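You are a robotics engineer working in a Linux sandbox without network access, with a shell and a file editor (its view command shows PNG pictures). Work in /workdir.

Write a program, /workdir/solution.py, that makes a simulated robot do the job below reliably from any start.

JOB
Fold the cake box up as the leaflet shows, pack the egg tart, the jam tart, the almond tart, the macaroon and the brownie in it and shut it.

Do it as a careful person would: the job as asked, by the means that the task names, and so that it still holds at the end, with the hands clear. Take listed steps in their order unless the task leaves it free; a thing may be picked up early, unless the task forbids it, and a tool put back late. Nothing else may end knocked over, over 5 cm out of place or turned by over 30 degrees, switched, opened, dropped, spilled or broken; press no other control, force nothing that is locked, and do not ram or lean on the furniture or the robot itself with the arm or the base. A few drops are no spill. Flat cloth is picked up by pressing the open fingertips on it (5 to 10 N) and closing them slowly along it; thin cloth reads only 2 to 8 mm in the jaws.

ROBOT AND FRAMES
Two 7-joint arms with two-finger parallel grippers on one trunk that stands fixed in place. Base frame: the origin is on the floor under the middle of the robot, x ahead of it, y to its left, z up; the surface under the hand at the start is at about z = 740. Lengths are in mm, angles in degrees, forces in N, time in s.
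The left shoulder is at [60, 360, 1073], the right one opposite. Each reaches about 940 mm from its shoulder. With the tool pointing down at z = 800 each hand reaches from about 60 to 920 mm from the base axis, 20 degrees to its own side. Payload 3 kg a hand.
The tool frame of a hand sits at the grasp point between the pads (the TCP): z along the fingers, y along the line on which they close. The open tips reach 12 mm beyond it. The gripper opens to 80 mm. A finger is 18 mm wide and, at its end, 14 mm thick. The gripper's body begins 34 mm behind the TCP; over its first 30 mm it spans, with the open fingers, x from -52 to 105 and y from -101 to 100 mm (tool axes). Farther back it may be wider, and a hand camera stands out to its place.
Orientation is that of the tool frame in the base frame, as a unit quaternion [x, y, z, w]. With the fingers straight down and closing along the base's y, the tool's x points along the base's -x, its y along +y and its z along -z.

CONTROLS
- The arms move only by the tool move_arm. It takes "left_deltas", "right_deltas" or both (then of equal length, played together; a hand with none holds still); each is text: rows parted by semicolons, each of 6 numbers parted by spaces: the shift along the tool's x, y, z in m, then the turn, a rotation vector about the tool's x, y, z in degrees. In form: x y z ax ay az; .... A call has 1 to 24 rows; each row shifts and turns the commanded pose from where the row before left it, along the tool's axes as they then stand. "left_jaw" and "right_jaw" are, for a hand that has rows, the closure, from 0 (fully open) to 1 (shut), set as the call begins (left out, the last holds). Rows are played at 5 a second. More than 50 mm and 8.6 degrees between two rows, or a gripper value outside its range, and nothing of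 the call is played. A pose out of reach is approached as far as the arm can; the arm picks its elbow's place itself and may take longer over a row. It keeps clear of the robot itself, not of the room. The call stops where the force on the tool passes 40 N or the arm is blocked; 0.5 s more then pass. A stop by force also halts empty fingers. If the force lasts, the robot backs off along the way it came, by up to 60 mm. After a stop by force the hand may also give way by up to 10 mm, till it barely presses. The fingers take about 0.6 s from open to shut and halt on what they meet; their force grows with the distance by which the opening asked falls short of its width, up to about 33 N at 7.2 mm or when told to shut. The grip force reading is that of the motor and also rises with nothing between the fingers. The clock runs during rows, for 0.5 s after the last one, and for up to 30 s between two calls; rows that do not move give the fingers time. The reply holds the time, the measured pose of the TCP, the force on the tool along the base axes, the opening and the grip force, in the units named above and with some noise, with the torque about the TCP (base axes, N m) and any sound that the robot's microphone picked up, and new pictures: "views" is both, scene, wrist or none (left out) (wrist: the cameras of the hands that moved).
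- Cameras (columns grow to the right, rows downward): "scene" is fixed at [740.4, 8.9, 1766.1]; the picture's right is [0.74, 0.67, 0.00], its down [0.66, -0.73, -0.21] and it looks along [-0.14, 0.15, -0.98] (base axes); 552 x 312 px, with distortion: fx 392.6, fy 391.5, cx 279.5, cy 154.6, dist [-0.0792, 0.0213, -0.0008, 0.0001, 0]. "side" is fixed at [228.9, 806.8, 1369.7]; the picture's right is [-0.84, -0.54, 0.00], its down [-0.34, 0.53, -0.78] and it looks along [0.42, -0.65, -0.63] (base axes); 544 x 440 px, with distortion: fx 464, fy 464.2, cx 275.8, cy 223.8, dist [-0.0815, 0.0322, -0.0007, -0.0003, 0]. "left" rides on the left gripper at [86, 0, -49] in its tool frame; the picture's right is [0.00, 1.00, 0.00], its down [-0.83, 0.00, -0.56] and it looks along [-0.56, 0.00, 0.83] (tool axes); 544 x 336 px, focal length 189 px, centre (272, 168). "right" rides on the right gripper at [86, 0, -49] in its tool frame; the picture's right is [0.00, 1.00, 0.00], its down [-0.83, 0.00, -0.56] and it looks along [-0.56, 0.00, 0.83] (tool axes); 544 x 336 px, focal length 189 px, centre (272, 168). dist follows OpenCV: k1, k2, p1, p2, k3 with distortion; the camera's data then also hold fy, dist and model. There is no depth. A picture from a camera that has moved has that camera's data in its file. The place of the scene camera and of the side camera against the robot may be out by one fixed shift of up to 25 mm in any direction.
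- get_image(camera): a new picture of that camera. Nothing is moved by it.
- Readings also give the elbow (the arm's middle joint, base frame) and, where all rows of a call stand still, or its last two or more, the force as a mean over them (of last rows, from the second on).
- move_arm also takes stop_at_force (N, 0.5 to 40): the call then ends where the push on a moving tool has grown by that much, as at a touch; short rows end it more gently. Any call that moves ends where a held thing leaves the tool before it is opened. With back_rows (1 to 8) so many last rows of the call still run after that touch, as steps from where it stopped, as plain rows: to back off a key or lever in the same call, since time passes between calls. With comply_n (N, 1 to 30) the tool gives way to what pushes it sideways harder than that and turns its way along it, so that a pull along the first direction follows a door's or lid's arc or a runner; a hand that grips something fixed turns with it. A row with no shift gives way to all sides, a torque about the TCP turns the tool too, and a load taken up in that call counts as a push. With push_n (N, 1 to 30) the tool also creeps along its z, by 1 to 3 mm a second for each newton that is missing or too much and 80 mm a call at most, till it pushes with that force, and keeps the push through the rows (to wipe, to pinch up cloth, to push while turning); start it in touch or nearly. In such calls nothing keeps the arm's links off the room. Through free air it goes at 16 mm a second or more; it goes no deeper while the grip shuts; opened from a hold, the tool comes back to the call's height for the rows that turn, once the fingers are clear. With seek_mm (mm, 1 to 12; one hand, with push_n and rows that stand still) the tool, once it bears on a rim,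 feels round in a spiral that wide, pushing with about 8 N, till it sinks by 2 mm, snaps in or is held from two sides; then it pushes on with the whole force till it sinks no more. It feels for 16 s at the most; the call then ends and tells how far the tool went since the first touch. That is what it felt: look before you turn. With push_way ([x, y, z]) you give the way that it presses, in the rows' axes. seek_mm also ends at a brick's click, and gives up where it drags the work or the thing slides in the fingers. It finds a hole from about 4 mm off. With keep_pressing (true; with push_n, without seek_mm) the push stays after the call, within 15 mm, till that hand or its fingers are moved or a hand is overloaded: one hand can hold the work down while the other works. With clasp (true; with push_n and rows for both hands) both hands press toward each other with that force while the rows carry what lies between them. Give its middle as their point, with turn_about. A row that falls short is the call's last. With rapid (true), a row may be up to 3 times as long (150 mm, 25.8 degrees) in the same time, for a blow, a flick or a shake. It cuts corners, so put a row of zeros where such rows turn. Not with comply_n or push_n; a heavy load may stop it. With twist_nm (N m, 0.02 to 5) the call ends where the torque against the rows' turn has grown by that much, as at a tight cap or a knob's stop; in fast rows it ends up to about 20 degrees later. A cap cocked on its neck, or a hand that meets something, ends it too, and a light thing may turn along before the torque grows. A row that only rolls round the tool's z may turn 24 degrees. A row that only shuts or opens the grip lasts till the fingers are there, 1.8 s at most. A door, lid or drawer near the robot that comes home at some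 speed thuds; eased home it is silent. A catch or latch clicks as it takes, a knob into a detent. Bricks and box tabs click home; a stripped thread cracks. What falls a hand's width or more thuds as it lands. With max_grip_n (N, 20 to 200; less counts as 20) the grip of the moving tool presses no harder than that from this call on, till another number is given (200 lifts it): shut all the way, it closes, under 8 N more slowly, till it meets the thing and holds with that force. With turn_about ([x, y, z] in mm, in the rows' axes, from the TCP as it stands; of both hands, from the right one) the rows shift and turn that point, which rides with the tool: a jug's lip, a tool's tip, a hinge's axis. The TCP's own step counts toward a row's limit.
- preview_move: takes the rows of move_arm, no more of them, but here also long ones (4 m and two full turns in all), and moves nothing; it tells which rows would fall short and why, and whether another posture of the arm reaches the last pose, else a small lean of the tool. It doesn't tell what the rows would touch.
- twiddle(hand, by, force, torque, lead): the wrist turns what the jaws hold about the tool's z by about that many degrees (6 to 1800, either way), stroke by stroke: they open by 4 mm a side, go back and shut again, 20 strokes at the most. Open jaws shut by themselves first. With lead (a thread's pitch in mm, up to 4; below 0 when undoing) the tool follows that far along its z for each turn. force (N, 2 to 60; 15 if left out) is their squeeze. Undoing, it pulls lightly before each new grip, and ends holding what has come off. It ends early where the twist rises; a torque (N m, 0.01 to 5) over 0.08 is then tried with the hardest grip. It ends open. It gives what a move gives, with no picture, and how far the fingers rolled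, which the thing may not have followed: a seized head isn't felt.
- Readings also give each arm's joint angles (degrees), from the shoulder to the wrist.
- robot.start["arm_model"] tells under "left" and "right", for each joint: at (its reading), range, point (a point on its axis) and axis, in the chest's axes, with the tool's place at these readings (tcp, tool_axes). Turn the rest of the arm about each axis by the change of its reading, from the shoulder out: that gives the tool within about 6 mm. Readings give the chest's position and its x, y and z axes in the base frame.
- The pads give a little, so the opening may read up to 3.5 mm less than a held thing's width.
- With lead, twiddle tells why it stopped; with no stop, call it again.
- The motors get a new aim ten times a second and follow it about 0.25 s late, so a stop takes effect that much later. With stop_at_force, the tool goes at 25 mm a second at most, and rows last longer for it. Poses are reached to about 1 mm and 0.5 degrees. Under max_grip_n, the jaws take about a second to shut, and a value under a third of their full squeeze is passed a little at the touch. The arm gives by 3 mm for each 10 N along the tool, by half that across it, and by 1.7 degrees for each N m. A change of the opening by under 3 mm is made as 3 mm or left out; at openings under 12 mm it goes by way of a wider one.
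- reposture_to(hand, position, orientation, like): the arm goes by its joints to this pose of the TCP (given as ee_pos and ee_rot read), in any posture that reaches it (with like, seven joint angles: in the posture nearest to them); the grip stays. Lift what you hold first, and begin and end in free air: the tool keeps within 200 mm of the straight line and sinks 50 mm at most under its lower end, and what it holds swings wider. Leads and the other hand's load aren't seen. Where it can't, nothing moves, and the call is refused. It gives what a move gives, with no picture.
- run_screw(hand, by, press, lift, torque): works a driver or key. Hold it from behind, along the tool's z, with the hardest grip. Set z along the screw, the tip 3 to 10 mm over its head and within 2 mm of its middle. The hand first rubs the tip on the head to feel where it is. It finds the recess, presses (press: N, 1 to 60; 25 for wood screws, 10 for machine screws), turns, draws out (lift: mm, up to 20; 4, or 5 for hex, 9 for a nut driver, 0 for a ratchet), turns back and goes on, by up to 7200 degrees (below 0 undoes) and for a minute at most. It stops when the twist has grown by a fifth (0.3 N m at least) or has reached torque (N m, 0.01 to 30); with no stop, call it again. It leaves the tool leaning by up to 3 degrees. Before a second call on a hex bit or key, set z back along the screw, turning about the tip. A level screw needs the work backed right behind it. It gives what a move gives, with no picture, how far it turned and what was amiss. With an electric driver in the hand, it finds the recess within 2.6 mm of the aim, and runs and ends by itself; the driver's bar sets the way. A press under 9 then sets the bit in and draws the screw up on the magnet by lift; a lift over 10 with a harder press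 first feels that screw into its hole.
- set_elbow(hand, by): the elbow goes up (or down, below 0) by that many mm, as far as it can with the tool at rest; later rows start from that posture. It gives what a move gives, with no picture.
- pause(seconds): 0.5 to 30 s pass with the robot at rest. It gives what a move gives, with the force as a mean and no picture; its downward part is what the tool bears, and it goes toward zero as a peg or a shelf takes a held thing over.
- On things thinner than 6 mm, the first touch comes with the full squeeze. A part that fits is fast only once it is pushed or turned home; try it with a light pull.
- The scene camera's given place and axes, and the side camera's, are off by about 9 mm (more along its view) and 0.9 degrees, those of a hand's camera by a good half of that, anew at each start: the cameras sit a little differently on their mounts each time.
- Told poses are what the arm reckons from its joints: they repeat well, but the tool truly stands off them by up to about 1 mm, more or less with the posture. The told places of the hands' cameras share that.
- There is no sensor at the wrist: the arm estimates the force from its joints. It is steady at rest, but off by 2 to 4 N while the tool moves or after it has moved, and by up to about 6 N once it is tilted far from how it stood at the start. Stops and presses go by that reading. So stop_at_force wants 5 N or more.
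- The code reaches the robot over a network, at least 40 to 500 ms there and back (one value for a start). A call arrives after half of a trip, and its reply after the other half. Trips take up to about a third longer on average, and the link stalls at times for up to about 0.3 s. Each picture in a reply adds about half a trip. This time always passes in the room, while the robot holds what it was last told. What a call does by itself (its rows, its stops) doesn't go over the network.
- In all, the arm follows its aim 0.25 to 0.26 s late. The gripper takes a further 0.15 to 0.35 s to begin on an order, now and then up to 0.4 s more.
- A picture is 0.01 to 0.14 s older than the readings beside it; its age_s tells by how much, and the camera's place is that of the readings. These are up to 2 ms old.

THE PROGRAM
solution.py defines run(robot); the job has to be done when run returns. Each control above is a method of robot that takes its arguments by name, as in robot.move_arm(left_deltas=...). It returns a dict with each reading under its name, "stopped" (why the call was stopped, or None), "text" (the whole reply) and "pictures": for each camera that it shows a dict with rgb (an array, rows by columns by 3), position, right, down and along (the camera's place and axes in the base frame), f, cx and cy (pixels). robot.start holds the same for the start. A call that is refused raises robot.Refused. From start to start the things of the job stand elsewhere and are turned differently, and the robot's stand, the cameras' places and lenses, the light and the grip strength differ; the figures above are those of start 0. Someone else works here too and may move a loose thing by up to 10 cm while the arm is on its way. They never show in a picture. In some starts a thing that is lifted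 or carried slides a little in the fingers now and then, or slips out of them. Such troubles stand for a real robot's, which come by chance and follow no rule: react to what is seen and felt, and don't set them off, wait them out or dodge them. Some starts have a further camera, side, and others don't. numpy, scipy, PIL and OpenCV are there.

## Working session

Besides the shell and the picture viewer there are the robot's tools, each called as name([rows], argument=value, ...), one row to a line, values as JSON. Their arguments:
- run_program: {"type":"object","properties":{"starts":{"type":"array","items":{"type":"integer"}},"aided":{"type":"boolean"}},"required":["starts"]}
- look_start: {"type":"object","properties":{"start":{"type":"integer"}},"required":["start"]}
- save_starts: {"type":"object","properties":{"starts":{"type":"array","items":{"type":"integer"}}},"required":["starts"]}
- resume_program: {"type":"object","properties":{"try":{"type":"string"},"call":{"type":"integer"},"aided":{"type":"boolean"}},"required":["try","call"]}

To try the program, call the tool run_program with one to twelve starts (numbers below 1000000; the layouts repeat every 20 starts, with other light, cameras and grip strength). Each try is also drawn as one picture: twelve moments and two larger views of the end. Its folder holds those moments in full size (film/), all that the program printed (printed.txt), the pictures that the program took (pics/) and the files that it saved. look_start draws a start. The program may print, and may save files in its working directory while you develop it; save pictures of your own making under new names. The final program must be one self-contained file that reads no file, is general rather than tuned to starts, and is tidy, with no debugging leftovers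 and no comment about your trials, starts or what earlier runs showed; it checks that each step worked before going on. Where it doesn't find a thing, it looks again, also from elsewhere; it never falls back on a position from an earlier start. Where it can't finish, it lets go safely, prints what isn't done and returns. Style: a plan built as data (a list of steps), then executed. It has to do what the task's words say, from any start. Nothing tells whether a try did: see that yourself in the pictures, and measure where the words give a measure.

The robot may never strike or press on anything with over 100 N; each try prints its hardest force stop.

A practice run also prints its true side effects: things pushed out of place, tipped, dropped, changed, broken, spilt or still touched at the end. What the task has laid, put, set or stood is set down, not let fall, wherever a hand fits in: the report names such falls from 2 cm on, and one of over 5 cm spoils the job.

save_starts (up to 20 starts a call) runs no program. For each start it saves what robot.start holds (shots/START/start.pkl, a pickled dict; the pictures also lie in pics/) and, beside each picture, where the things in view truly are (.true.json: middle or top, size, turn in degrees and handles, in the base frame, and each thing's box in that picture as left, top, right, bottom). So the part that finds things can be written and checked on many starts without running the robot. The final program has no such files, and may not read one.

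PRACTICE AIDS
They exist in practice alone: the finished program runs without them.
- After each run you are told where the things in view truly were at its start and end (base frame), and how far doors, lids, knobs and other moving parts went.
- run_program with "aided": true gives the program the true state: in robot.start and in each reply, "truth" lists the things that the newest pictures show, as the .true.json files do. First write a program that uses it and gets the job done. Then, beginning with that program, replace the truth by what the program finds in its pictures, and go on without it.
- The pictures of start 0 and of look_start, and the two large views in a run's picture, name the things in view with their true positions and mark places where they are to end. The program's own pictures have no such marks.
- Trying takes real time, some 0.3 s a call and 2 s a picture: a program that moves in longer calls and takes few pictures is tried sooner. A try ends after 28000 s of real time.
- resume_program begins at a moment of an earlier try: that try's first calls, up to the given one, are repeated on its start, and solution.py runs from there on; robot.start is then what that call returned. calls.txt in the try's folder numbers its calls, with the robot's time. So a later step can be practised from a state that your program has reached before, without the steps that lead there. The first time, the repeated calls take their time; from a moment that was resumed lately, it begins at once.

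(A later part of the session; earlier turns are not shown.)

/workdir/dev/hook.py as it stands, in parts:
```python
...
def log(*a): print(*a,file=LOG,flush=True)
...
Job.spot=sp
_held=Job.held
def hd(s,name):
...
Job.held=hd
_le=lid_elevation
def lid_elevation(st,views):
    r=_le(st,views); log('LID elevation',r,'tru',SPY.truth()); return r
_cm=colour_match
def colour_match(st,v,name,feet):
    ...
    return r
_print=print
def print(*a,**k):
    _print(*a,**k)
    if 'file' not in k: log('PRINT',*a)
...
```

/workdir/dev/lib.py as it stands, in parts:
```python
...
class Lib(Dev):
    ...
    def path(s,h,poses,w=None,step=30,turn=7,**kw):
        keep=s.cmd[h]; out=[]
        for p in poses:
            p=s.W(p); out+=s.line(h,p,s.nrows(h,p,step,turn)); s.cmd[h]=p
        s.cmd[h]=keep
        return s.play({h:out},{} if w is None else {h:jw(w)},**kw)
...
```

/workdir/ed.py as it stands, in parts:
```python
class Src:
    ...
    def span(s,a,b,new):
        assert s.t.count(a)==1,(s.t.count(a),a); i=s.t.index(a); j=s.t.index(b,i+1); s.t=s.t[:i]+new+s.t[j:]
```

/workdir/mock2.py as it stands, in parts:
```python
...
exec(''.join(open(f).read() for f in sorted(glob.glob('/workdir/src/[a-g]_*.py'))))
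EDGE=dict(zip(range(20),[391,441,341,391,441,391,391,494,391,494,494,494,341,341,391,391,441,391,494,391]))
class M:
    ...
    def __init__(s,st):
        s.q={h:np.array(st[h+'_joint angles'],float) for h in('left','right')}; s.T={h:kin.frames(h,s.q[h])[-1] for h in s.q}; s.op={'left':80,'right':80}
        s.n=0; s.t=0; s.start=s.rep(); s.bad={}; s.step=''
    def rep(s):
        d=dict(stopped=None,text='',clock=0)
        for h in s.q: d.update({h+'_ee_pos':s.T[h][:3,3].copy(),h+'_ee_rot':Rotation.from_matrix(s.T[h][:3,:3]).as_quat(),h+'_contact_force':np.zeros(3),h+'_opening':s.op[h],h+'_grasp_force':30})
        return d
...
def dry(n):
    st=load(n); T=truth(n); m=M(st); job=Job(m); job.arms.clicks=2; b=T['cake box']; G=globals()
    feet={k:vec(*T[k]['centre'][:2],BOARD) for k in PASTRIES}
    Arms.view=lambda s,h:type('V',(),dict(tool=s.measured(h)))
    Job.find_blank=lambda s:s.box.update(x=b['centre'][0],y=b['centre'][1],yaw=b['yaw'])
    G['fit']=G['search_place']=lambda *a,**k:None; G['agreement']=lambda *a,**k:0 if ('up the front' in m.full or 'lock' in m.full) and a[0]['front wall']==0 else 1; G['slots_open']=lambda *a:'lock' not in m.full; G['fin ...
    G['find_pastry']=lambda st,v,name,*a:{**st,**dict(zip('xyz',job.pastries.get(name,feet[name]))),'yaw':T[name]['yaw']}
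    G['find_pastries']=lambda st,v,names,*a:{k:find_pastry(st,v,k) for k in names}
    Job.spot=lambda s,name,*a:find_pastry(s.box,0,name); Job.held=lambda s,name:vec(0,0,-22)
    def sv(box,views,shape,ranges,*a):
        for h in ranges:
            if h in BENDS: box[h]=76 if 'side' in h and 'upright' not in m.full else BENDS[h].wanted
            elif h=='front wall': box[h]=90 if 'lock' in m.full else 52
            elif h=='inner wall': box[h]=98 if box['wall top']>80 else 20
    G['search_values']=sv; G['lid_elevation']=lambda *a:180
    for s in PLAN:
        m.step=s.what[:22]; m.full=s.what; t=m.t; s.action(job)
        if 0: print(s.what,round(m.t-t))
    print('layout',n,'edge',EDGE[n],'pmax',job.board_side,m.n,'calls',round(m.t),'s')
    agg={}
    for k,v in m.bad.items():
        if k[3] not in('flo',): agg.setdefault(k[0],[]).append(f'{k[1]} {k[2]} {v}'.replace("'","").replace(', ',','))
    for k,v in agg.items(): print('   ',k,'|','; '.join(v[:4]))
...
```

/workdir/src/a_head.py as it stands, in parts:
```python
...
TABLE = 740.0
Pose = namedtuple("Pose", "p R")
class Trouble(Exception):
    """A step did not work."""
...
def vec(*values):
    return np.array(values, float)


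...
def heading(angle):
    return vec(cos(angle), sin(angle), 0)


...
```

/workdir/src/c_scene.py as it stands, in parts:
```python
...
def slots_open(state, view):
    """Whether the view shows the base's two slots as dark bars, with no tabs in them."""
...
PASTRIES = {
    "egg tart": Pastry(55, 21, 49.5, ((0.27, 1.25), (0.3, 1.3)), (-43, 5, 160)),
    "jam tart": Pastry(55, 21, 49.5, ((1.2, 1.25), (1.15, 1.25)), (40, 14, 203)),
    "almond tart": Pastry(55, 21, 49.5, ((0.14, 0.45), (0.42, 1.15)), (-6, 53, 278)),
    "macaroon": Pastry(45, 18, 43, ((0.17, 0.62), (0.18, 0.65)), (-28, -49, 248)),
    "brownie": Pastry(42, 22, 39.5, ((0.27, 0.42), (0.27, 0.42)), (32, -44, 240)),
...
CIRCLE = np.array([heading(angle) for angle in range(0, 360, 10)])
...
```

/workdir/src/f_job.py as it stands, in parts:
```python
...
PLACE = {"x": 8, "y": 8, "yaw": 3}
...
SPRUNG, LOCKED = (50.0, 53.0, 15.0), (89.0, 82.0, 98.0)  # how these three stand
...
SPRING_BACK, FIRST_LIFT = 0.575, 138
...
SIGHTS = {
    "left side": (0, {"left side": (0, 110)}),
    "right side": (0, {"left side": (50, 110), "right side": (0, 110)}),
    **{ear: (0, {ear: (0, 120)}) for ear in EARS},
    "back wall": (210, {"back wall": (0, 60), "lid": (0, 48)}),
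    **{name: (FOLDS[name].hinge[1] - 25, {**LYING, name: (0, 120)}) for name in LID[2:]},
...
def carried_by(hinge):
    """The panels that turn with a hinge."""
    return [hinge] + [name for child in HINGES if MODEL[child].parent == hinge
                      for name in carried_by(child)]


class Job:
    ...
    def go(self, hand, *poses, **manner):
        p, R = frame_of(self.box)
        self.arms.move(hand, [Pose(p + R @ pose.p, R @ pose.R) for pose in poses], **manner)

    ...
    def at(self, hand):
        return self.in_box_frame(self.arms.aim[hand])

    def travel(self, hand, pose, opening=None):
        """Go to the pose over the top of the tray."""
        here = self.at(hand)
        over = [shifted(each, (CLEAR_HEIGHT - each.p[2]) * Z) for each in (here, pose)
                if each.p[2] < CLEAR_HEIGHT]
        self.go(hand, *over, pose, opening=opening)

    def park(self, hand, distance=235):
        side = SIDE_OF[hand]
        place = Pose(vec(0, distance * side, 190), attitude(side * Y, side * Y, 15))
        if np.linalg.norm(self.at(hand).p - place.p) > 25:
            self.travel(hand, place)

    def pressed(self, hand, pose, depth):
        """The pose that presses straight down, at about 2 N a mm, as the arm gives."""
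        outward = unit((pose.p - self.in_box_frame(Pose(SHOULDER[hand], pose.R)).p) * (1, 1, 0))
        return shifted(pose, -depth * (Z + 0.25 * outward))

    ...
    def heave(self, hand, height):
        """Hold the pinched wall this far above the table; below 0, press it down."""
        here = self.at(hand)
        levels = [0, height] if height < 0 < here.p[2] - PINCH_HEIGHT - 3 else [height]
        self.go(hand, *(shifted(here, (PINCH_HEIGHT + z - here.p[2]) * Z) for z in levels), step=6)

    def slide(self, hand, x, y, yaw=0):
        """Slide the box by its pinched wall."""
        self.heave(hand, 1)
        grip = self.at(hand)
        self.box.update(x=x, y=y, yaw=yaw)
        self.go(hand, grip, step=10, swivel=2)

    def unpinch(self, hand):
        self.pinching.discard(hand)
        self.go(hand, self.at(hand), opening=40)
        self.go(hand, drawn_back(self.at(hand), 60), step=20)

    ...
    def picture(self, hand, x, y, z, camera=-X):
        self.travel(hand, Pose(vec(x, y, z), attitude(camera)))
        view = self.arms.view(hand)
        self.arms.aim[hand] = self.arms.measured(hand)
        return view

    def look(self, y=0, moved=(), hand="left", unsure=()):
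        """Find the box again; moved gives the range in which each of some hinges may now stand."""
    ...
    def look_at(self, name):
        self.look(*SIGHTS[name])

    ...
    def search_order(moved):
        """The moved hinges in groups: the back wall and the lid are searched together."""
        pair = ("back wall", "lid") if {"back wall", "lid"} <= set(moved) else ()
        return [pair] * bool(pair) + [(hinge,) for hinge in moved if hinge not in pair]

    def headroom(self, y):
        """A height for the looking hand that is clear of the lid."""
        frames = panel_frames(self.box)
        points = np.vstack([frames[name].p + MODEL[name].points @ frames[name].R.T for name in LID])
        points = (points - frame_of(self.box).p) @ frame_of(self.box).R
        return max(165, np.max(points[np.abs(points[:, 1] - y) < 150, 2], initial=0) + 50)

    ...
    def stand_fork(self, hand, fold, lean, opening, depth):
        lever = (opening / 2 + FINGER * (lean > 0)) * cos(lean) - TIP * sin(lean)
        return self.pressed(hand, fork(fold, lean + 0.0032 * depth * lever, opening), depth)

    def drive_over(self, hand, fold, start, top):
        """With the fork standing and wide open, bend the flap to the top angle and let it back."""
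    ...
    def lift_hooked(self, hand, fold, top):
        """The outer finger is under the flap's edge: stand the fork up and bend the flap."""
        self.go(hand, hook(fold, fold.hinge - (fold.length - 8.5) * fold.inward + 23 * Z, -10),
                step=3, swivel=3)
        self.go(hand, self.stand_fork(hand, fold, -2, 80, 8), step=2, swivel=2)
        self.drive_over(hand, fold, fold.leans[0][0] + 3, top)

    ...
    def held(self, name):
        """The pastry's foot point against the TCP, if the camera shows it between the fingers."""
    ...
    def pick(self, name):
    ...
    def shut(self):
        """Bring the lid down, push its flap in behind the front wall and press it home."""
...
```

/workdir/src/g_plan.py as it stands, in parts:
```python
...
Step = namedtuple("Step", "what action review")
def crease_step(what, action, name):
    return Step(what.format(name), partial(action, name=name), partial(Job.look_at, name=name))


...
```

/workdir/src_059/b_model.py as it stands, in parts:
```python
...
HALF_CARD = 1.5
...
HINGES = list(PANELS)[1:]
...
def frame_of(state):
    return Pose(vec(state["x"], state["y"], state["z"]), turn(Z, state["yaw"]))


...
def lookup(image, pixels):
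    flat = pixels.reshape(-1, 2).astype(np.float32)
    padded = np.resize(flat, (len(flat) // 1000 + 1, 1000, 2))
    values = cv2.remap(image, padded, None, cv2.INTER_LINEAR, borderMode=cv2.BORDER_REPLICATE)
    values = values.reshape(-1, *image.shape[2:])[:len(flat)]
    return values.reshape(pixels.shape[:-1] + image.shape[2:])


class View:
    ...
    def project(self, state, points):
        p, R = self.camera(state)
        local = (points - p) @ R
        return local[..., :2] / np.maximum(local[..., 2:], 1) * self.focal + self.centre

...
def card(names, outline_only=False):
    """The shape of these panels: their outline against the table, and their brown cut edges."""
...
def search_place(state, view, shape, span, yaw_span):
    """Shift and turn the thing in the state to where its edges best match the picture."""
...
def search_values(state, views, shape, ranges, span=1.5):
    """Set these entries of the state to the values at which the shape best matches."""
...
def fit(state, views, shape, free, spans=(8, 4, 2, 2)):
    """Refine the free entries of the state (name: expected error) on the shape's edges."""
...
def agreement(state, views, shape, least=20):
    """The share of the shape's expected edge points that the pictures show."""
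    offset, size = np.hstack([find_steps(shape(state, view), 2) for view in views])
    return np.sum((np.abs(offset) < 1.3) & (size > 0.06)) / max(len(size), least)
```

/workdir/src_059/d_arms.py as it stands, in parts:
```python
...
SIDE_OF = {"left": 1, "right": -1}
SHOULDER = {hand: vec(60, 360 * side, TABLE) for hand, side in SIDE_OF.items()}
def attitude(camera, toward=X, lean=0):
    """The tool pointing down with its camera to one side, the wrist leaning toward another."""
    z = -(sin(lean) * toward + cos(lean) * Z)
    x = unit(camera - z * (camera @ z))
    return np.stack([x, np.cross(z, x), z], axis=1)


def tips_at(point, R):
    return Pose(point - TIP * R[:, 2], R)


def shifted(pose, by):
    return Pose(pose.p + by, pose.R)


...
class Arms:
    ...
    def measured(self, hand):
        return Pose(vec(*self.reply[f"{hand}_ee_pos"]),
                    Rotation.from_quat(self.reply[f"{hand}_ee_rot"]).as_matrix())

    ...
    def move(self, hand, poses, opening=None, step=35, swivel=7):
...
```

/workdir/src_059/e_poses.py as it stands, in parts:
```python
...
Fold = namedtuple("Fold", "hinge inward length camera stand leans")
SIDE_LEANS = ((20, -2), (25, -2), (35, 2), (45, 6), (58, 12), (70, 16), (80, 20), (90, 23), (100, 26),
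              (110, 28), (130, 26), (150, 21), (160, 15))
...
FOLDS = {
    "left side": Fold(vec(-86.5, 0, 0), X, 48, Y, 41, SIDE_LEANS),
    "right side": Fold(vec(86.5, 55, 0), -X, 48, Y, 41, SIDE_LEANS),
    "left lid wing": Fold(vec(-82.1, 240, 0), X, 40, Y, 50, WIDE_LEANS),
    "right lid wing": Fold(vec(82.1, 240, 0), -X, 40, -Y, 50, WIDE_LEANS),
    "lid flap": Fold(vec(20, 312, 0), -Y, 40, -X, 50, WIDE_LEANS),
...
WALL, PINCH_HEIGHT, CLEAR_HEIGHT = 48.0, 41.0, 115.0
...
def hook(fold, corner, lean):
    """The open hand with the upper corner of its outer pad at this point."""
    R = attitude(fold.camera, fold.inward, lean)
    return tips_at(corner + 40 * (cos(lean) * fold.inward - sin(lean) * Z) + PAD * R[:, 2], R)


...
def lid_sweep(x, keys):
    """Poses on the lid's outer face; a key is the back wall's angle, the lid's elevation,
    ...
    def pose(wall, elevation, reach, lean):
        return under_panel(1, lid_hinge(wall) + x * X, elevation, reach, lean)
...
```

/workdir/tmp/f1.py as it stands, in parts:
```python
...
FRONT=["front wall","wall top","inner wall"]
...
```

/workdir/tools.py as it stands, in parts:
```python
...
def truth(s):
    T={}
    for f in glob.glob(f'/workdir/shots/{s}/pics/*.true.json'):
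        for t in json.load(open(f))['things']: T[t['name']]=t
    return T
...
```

View /workdir/tmp/m.png

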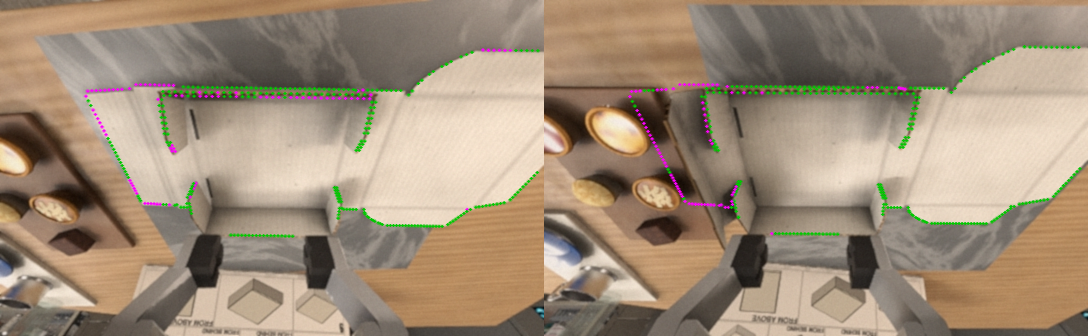

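```bash
cd /workdir && cp -r src src_060 && cat ed.py && cat > tmp/p1.py <<'E'
import sys; sys.path.insert(0,'/workdir')
from ed import Src
with Src('c') as s:
    s.rep('''def candidates(state''','''def between_fingers(state, view, name):
    """The log colours that the view shows where the top of the gripped pastry would be."""
    width, height = PASTRIES[name][:2]
    disc = np.linspace(0.1, 0.47, 7)[:, None, None] * width * CIRCLE
    top = view.tool.p + (height - GRIP_HEIGHT) * Z + disc.reshape(-1, 3) @ view.tool.R.T
    return np.log(lookup(cv2.GaussianBlur(view.rgb, (0, 0), 1.5), view.project(state, top)) + 15)


def look_alike(before, after):
    change = after - before
    change -= np.clip(np.median(change), -0.25, 0.25)
    return np.median(np.linalg.norm(change, axis=1)) < 0.4


def candidates(state''')
    s.rep('BOARD = TABLE + 10\n','BOARD = TABLE + 10\nGRIP_HEIGHT = 22  # the TCP above the foot of a gripped pastry\n')
with Src('d') as s:
    s.rep('''def drawn_back(''','''def at_height(pose, z):
    return shifted(pose, (z - pose.p[2]) * Z)


def drawn_back(''')
    s.rep('''    def move(self, hand, poses, opening=None, step=35, swivel=7):
        jaw = {} if opening is None else {f"{hand}_jaw": float(np.clip(1 - opening / 80, 0, 1))}
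        interruptions = 0
''','''    def move(self, hand, poses, opening=None, step=35, swivel=7, touch=None):
        """Go through the poses; with touch, only until the hand is pushed back that hard."""
        options, interruptions = {"stop_at_force": touch} if touch else {}, 0
        if opening is not None:
            options[f"{hand}_jaw"] = float(np.clip(1 - opening / 80, 0, 1))
''')
    s.rep('rows}, **jaw)','rows}, **options)')
    s.rep('''            elif stopped or short:''','''            elif stopped and touch:
                return
            elif stopped or short:''')
with Src('e') as s:
    s.rep('''WIDE_LEANS =''','''FAR_LEANS = ((20, -2), (25, -2), (35, 2), (45, 6), (58, 11), (70, 15), (80, 17), (108, 19))
WIDE_LEANS =''')
    s.rep('''SIDE_LEANS = ((20, -2), (25, -2), (35, 2), (45, 6), (58, 12), (70, 16), (80, 20), (90, 23), (100, 26),
              (110, 28), (130, 26), (150, 21), (160, 15))''','''NEAR_LEANS = ((20, -2), (25, -2), (35, 2), (45, 6), (58, 12), (70, 16), (80, 20), (90, 23),
              (100, 26), (110, 28), (130, 26), (138, 24))''')
    s.rep('Fold(vec(-86.5, 0, 0), X, 48, Y, 41, SIDE_LEANS)','Fold(vec(-86.5, -60, 0), X, 48, -Y, 41, NEAR_LEANS)')
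    s.rep('-X, 48, Y, 41, SIDE_LEANS)','-X, 48, Y, 41, FAR_LEANS)')
    s.rep('''    contact = vec(86.5 * side, 25, HALF_CARD) + 39 * along + HALF_CARD * outward
''','''    reach = vec(WALL if angle < 90 else 39, 0, 39)  # a wall that leans out is met at its edge
    contact = vec(86.5 * side, 25, HALF_CARD) + reach * along + HALF_CARD * outward
''')
with Src('f') as s:
    s.rep('''SPRUNG, LOCKED = (50.0, 53.0, 15.0), (89.0, 82.0, 98.0)  # how these three stand
EARS = ["left front ear", "right front ear", "right back ear", "left back ear"]
''','''SIDES = ["right side", "left side"]
EARS = ["left front ear", "right front ear", "right back ear", "left back ear"]
''')
    s.rep('''SPRING_BACK, FIRST_LIFT = 0.575, 138
''','''SPRUNG = dict(zip(FRONT, (50.0, 53.0, 15.0)))
LOCKED = dict(zip(FRONT + SIDES + EARS[:2], (89.0, 82.0, 98.0, 90.0, 90.0, 90.0, 90.0)))
SPRING_BACK = 0.575
''')
    s.rep('''dict.fromkeys(["left side", "right side"], Bend''','''dict.fromkeys(SIDES, Bend''')
    s.rep('''    "right side": (0, {"left side": (50, 110), "right side": (0, 110)}),''','''    "right side": (0, {"left side": (60, 110), "right side": (0, 110)}),''')
    s.rep('''        self.pinching = set()
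''','''        self.locked = False
        self.pinching = {}  # for a hand that holds a wall: its height when the box is on the table
''')
    s.rep('''        here = self.at(hand)
        over = [shifted(each, (CLEAR_HEIGHT - each.p[2]) * Z) for each in (here, pose)
                if each.p[2] < CLEAR_HEIGHT]
''','''        over = [at_height(each, CLEAR_HEIGHT) for each in (self.at(hand), pose)
                if each.p[2] < CLEAR_HEIGHT]
''')
    s.rep('self.pinching.add(hand)','self.pinching[hand] = PINCH_HEIGHT')
    s.span('''        here = self.at(hand)
        levels =''','''    def slide(''','''        if height <= 0 and self.at(hand).p[2] > self.pinching[hand] + 3:
            self.set_down(hand, self.at(hand))
        self.go(hand, at_height(self.at(hand), self.pinching[hand] + height), step=6)

    def set_down(self, hand, grip):
        """Lower the pinched box; it meets the table early if it has slid in the fingers."""
        self.go(hand, at_height(grip, self.pinching[hand]), step=5, swivel=2, touch=14)
        self.pinching[hand] = self.at(hand).p[2]
        if self.arms.reply["stopped"]:
            self.go(hand, at_height(grip, self.pinching[hand]), step=5, swivel=2)

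''')
    s.rep('self.pinching.discard(hand)','del self.pinching[hand]')
    s.rep('''            self.heave(hand, 0)
            self.unpinch(hand)''','''            with suppress(Trouble):
                self.heave(hand, 0)
            self.unpinch(hand)''')
    s.span('''        for offset in (vec(0, 0, 0), vec(-30''','''    def look_at(self''','''        nearest = vec(max(-45, 395 - self.box["x"]), y, self.headroom(y))
        for offset in (vec(0, 0, 0), vec(-30, 20 * SIDE_OF[hand], 70), vec(20, 0, 110)):
            # One picture cannot tell a steep wall from a shallow one on the same line of sight.
            views = [self.picture(hand, *(nearest + offset + x * X)) for x in (0, 100)[:1 + bool(moved)]]
            for lost in (False, True):
                box = dict(self.box)
                if lost:
                    search_place(box, views[0], steady, 120, 30)
                fit(box, views, steady, PLACE, (10, 6, 3, 2))
                for hinges in self.search_order(moved):
                    ranges = {h: np.arange(moved[h][0], moved[h][1] + 1, 3.0 * len(hinges))
                              for h in hinges}
                    search_values(box, views, card(carried_by(hinges[0])), ranges, 1.5 * len(hinges))
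                bent = {h: 4 for h in HINGES
                        if (box[h] != 0 or h in moved) and not (self.locked and h in LOCKED)}
                fit(box, views, card(known), {**PLACE, **bent}, (5, 3, 2, 2))
                if agreement(box, views, card(known), least=100) > 0.6:
                    self.box = box
                    return views[0]
        raise Trouble("the box is not to be made out")

''')
    s.rep('''    def look_at(self, name):
        self.look(*SIGHTS[name])
''','''    def look_at(self, name):
        self.look(*SIGHTS[name])

    def look_at_sides(self):
        self.look(0, dict.fromkeys(SIDES, (30, 110)))
''')
    s.span('''        near = np.linalg.norm(frame_of(self.box).p - SHOULDER["left"]) < 440''','''        self.look_at(name)
        if self.box[name] < 55:
            raise Trouble("the left side''','''        fold = FOLDS[name]
        rim = fold.hinge - fold.length * fold.inward - 5.5 * Z
        self.park("left")
        self.travel("right", shifted(hook(fold, rim - 9 * X, -20), 30 * Z), opening=80)
        self.go("right", hook(fold, rim - 9 * X, -20), hook(fold, rim + 7 * X, -20), step=7)
        self.go("right", self.stand_fork("right", fold, -19, 80, 10), step=2.5)
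        self.go("right", self.stand_fork("right", fold, -2, 80, 10), step=2.5, swivel=2)
        self.drive_over("right", fold, 23, fold.leans[-1][0])
        self.park("right")
''')
    s.rep('''        overhang = 40
        if self.box[name] > 50:''','''        overhang = 40
        if self.box[name] > 42:''')
    s.rep('''        self.lift_hooked("left", fold, FIRST_LIFT)
        self.look_at(name)
        if self.box[name] < 55:''','''        self.lift_hooked("left", fold, fold.leans[-1][0])
        self.look_at(name)
        if self.box[name] <= 42:''')
    s.rep('''        self.park("right")
        self.look()
        if np.linalg.norm''','''        self.park("right")
        self.look_at_sides()
        if np.linalg.norm''')
    s.rep('self.look(0, {name: (50, 110)})','self.look_at_sides()')
    s.span('''        self.box.update(zip(FRONT, SPRUNG))''','''    def lock_front''','''        self.locked = False
        self.box.update(SPRUNG)
        view = self.look(unsure=FRONT + EARS[:2])
        flat, front = {**self.box, **dict.fromkeys(FRONT, 0.0)}, card(FRONT, outline_only=True)
        fit(flat, [view], front, {"x": 2, "y": 2, "front wall": 4}, (5, 3, 2))
        if agreement(flat, [view], front) > 0.5:
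            self.box.update(dict.fromkeys(FRONT, 0.0))
        elif not slots_open(self.box, view):
            self.locked = True
            self.box.update(LOCKED)

''')
    s.rep('wall, elevation = SPRUNG[0], sum(SPRUNG)','wall, elevation = SPRUNG["front wall"], sum(SPRUNG.values())')
    s.rep('if self.box["front wall"] < 78 or self.arms.clicks < 2:','if not self.locked or self.arms.clicks < 2:')
    s.rep('''        if "right" not in self.pinching:
            self.park("left")
''','''        if self.pinching.get("right", 0) > PINCH_HEIGHT + 4:
            self.unpinch("right")
        if "right" not in self.pinching:
            self.park("left")
''')
    s.rep('''        held = self.at("right")
        if lying:''','''        if lying:''')
    s.rep('''            self.go("right", grip, held, step=6, swivel=2)
''','''            self.set_down("right", grip)
            self.heave("right", -5)
''')
    s.rep('foot + (22 + height) * Z','foot + (GRIP_HEIGHT + height) * Z')
    s.span('''    def held(self, name):''','''    def pick(''','''    def held(self, name, before=None):
        """What the camera shows between the fingers; a held pastry looks as it did before."""
        seen = between_fingers(self.box, self.arms.view("right"), name)
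        if before is not None and not look_alike(before, seen):
            self.taken_from = None
            raise Trouble(f"the {name} is not in the fingers")
        return seen

''')
    s.rep('''        self.arms.move("right", [self.over(foot, camera, height) for height in (3, 8, 16, 24)])
        self.held(name)
''','''        seen = self.held(name)
        self.arms.move("right", [self.over(foot, camera, height) for height in (3, 8, 16, 24)])
        return self.held(name, seen)
''')
    s.span('''        width, _, grip, _, (x, y, camera) = PASTRIES[name]''','''        self.go("right", shifted(down, 35 * Z), down''','''        width, (x, y, camera) = PASTRIES[name].width, PASTRIES[name].slot
        down = Pose(vec(x, y, 2 * HALF_CARD + GRIP_HEIGHT + 1), attitude(heading(camera)))
        seen = self.pick(name)
        self.go("right", at_height(self.at("right"), 84), step=10)
        self.go("right", at_height(down, 84), step=20, swivel=6)
        self.held(name, seen)
''')
    s.rep('''        self.go("right", grip, step=3, swivel=2)
        self.unpinch("right")''','''        self.set_down("right", grip)
        self.unpinch("right")''')
    s.span('''        pin = tips_at(vec(-20, -88.5''','''    def shut(self)''','''        R = attitude(Y, -Y, 65)  # lying this low, the hand is out of the flap's way
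        pin = tips_at(vec(x, -88.5, 51.5) + 9 * R[:, 0], R)
        self.travel("right", shifted(pin, 8 * Z), opening=60)
        self.go("right", self.pressed("right", pin, 8), step=3)
        # Near its hinge, the push on the lid also keeps the back wall upright.
        self.go("left", *lid_sweep(x, [(14, 14, 155, 70), (25, 38, 152, 66), (48, 68, 148, 64),
                                       (60, 89, 130, 70), (70, 105, 80, 68), (80, 118, 45, 60),
                                       (90, 132, 42, 52), (90, 145, 60, 46), (90, 155, 110, 44)]))
        self.go("right", shifted(pin, 3 * Z), step=4)
        self.go("right", drawn_back(self.at("right"), 70), step=20)
        self.park("right")

''')
    s.rep('''lid_sweep(x, [(90, 128, 110, 57), (90, 145, 110, 48), (90, 163, 110, 42)]),
                opening=0)''','''lid_sweep(x, [(90, 155, 110, 44), (90, 163, 110, 42)]), opening=0)''')
with Src('g') as s:
    s.rep('''Job.move_to_work, Job.look),
    *(crease_step("set the {} upright", Job.set_side_upright, side)
      for side in ("left side", "right side")),''','''Job.move_to_work, Job.look_at_sides),
    *(Step(f"set the {side} upright", partial(Job.set_side_upright, name=side), Job.look_at_sides)
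      for side in SIDES),''')
E
python3 tmp/p1.py && sed -i 's/Job.held=lambda s,name:vec(0,0,-22)/Job.held=lambda s,*a:0/; s/s.start=s.rep(); s.bad/s.start=s.rep(); s.bad/' mock2.py && sed -i "s/box\[h\]=76 if 'side' in h and 'upright' not in m.full else BENDS\[h\].wanted/box[h]=(76 if 'left' in h else 58) if 'side' in h and h+' upright' not in m.full and box[h]!=85 else BENDS[h].wanted/" mock2.py && ./build && (for l in "1 2" "5 11" "12 9" "10 7"; do python3 mock2.py $l > "tmp/mock_${l// /_}.txt" 2>&1 & done; wait; cat tmp/mock_{1_2,5_11,12_9,10_7}.txt | cut -c1-260)
```

```text
class Src:
    def __init__(s,n): import glob; s.p=glob.glob(f'/workdir/src/{n}_*.py')[0]; s.t=open(s.p).read()
    def __enter__(s): return s
    def __exit__(s,e,*a):
        if e is None: open(s.p,'w').write(s.t)
    def rep(s,a,b,n=1):
        assert s.t.count(a)==n or (n==0 and a in s.t),(s.t.count(a),a); s.t=s.t.replace(a,b)
    def span(s,a,b,new):
        assert s.t.count(a)==1,(s.t.count(a),a); i=s.t.index(a); j=s.t.index(b,i+1); s.t=s.t[:i]+new+s.t[j:]
layout 1 edge 441 pmax -26.0 437 calls 873 s
    fold up the front wall | r raise_front:1139 clear(20,l5,l6)
layout 2 edge 341 pmax -38.0 437 calls 870 s
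    fold up the front wall | r raise_front:1139 clear(20,l5,l6)
    fold the left lid wing | l hook_lid_flap:1248 lim2j4; l hook_lid_flap:1253 lim4j4
layout 5 edge 391 pmax 12.0 437 calls 872 s
    fold up the front wall | r raise_front:1139 clear(23,l5,l6)
layout 11 edge 494 pmax 12.0 437 calls 872 s
    fold up the left side | r reposture ; r drive_over:962 err3; r drive_over:964 err10; r drive_over:967 err14
layout 12 edge 341 pmax -14.0 437 calls 873 s
    fold up the left side | l park:773 lim4j4
    fold up the right side | l drive_over:962 lim4j6; l drive_over:964 lim4j6
    fold up the front wall | r raise_front:1139 clear(16,l5,l6)
    fold the left lid wing | l hook_lid_flap:1248 lim2j4
layout 9 edge 494 pmax -33.0 437 calls 870 s
layout 10 edge 494 pmax -188.0 436 calls 874 s
layout 7 edge 494 pmax -78.0 437 calls 875 s
```

```bash
cd /workdir && cat > tmp/p2.py <<'E'
import sys; sys.path.insert(0,'/workdir')
from ed import Src
with Src('f') as s:
    s.span('''        fold = FOLDS[name]
        rim = fold.hinge - fold.length * fold.inward - 5.5 * Z''','''        self.park("right")
        self.look_at(name)
        if self.box[name] < 55:''','''        hand, other, fold = "right", "left", FOLDS[name]
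        if np.linalg.norm(frame_of(self.box).p - SHOULDER[hand]) > 820:
            hand, other, fold = other, hand, fold._replace(hinge=fold.hinge * X, camera=Y)
        rim = fold.hinge - fold.length * fold.inward - 5.5 * Z
        self.park(other)
        self.travel(hand, shifted(hook(fold, rim - 9 * X, -20), 30 * Z), opening=80)
        self.go(hand, hook(fold, rim - 9 * X, -20), hook(fold, rim + 7 * X, -20), step=7)
        self.go(hand, self.stand_fork(hand, fold, -19, 80, 10), step=2.5)
        self.go(hand, self.stand_fork(hand, fold, -2, 80, 10), step=2.5, swivel=2)
        self.drive_over(hand, fold, 23, fold.leans[-1][0])
''')
E
python3 tmp/p2.py; sed -i 's/\[391,441,341,391,441,391,391/[391,441,341,391,441,441,391/' mock2.py; python3 - <<'E'
import sys; sys.path.insert(0,'/workdir')
from tools import *
for n in range(20):
    T=truth(n); b=T['cake box']; print(n,b['centre'][:2],b['yaw'],max(T[k]['centre'][1] for k in T if 'tart' in k or k in('macaroon','brownie')),end=' | ')
E
(for l in "5 11" "0 4" "6 8" "13 14" "15 16" "17 18" "19 3"; do python3 mock2.py $l > "tmp/mock_${l// /_}.txt" 2>&1 & done; wait; cat tmp/mock_{5_11,0_4,6_8,13_14,15_16,17_18,19_3}.txt | cut -c1-260)
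```

```text
0 [657.0, 213.0] 13.0 -35.0 | 1 [657.0, 222.0] -12.0 -26.0 | 2 [520.0, 210.0] -7.0 -38.0 | 3 [626.0, 154.0] 6.0 -88.0 | 4 [695.0, 115.0] 24.0 -125.0 | 5 [649.0, 260.0] -9.0 12.0 | 6 [656.0, 215.0] 21.0 -44.0 | 7 [730.0, 172.0] -18.0 -78.0 | 8 [580.0, 60.0] -18.0 -185.0 | 9 [663.0, 216.0] -3.0 -33.0 | 10 [660.0, 58.0] 0.0 -188.0 | 11 [726.0, 272.0] -3.0 12.0 | 12 [612.0, 265.0] 15.0 -14.0 | 13 [622.0, 159.0] 3.0 -76.0 | 14 [598.0, 71.0] 8.0 -170.0 | 15 [637.0, 223.0] -2.0 -30.0 | 16 [696.0, 121.0] -14.0 -138.0 | 17 [558.0, 112.0] -12.0 -133.0 | 18 [716.0, 162.0] 7.0 -123.0 | 19 [644.0, 59.0] 0.0 -186.0 | layout 5 edge 441 pmax 12.0 437 calls 871 s
layout 11 edge 494 pmax 12.0 436 calls 869 s
layout 0 edge 391 pmax -35.0 437 calls 874 s
    find the blank, the ta | l picture:840 lim4j7
    fold up the front wall | r raise_front:1141 clear(22,l5,l6)
layout 4 edge 441 pmax -125.0 437 calls 879 s
    find the blank, the ta | l picture:840 lim0j7
layout 6 edge 391 pmax -44.0 437 calls 875 s
    find the blank, the ta | l picture:840 lim1j7
    fold up the front wall | r raise_front:1141 clear(12,l5,l6)
layout 8 edge 391 pmax -185.0 436 calls 876 s
layout 13 edge 341 pmax -76.0 436 calls 874 s
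    fold up the front wall | r raise_front:1141 clear(22,l5,l6)
    fold the left lid wing | l hook_lid_flap:1250 lim3j4
layout 14 edge 391 pmax -170.0 436 calls 878 s
    find the blank, the ta | l picture:840 lim1j7
layout 15 edge 391 pmax -30.0 437 calls 871 s
    fold up the front wall | r raise_front:1141 clear(19,l5,l6)
layout 16 edge 441 pmax -138.0 436 calls 874 s
layout 17 edge 391 pmax -133.0 436 calls 875 s
layout 18 edge 494 pmax -123.0 436 calls 873 s
layout 19 edge 391 pmax -186.0 436 calls 877 s
layout 3 edge 391 pmax -88.0 436 calls 871 s
    find the blank, the ta | l picture:840 lim4j7
```

```bash
cd /workdir && python3 - <<'E'
t=open('dev/hook.py').read()
a=t.index('_held=Job.held'); b=t.index('_le=lid_elevation')
t=t[:a]+'''_la=look_alike
def look_alike(a,b):
    c=b-a; c-=np.clip(np.median(c),-.25,.25); name=sys._getframe(1).f_locals['name']; t=SPY.seen.get(name,{})
    log('HELD',name,'%.2f'%np.median(np.linalg.norm(c,axis=1)),'tru',t and np.array(t['centre'])-SPY.job.arms.measured('right').p,t.get('tilt')); return _la(a,b)
'''+t[b:]
a=t.index('_cm=colour_match'); b=t.index('_print=print')
t=t[:a]+t[b:]
open('dev/hook.py','w').write(t)
open('dev/wshut.py','w').write("WATCH=('swing_lid','shut:'); WATCHCAM=('scene',)\n")
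E
./build exp=wshut; nproc
```

```text
2
```

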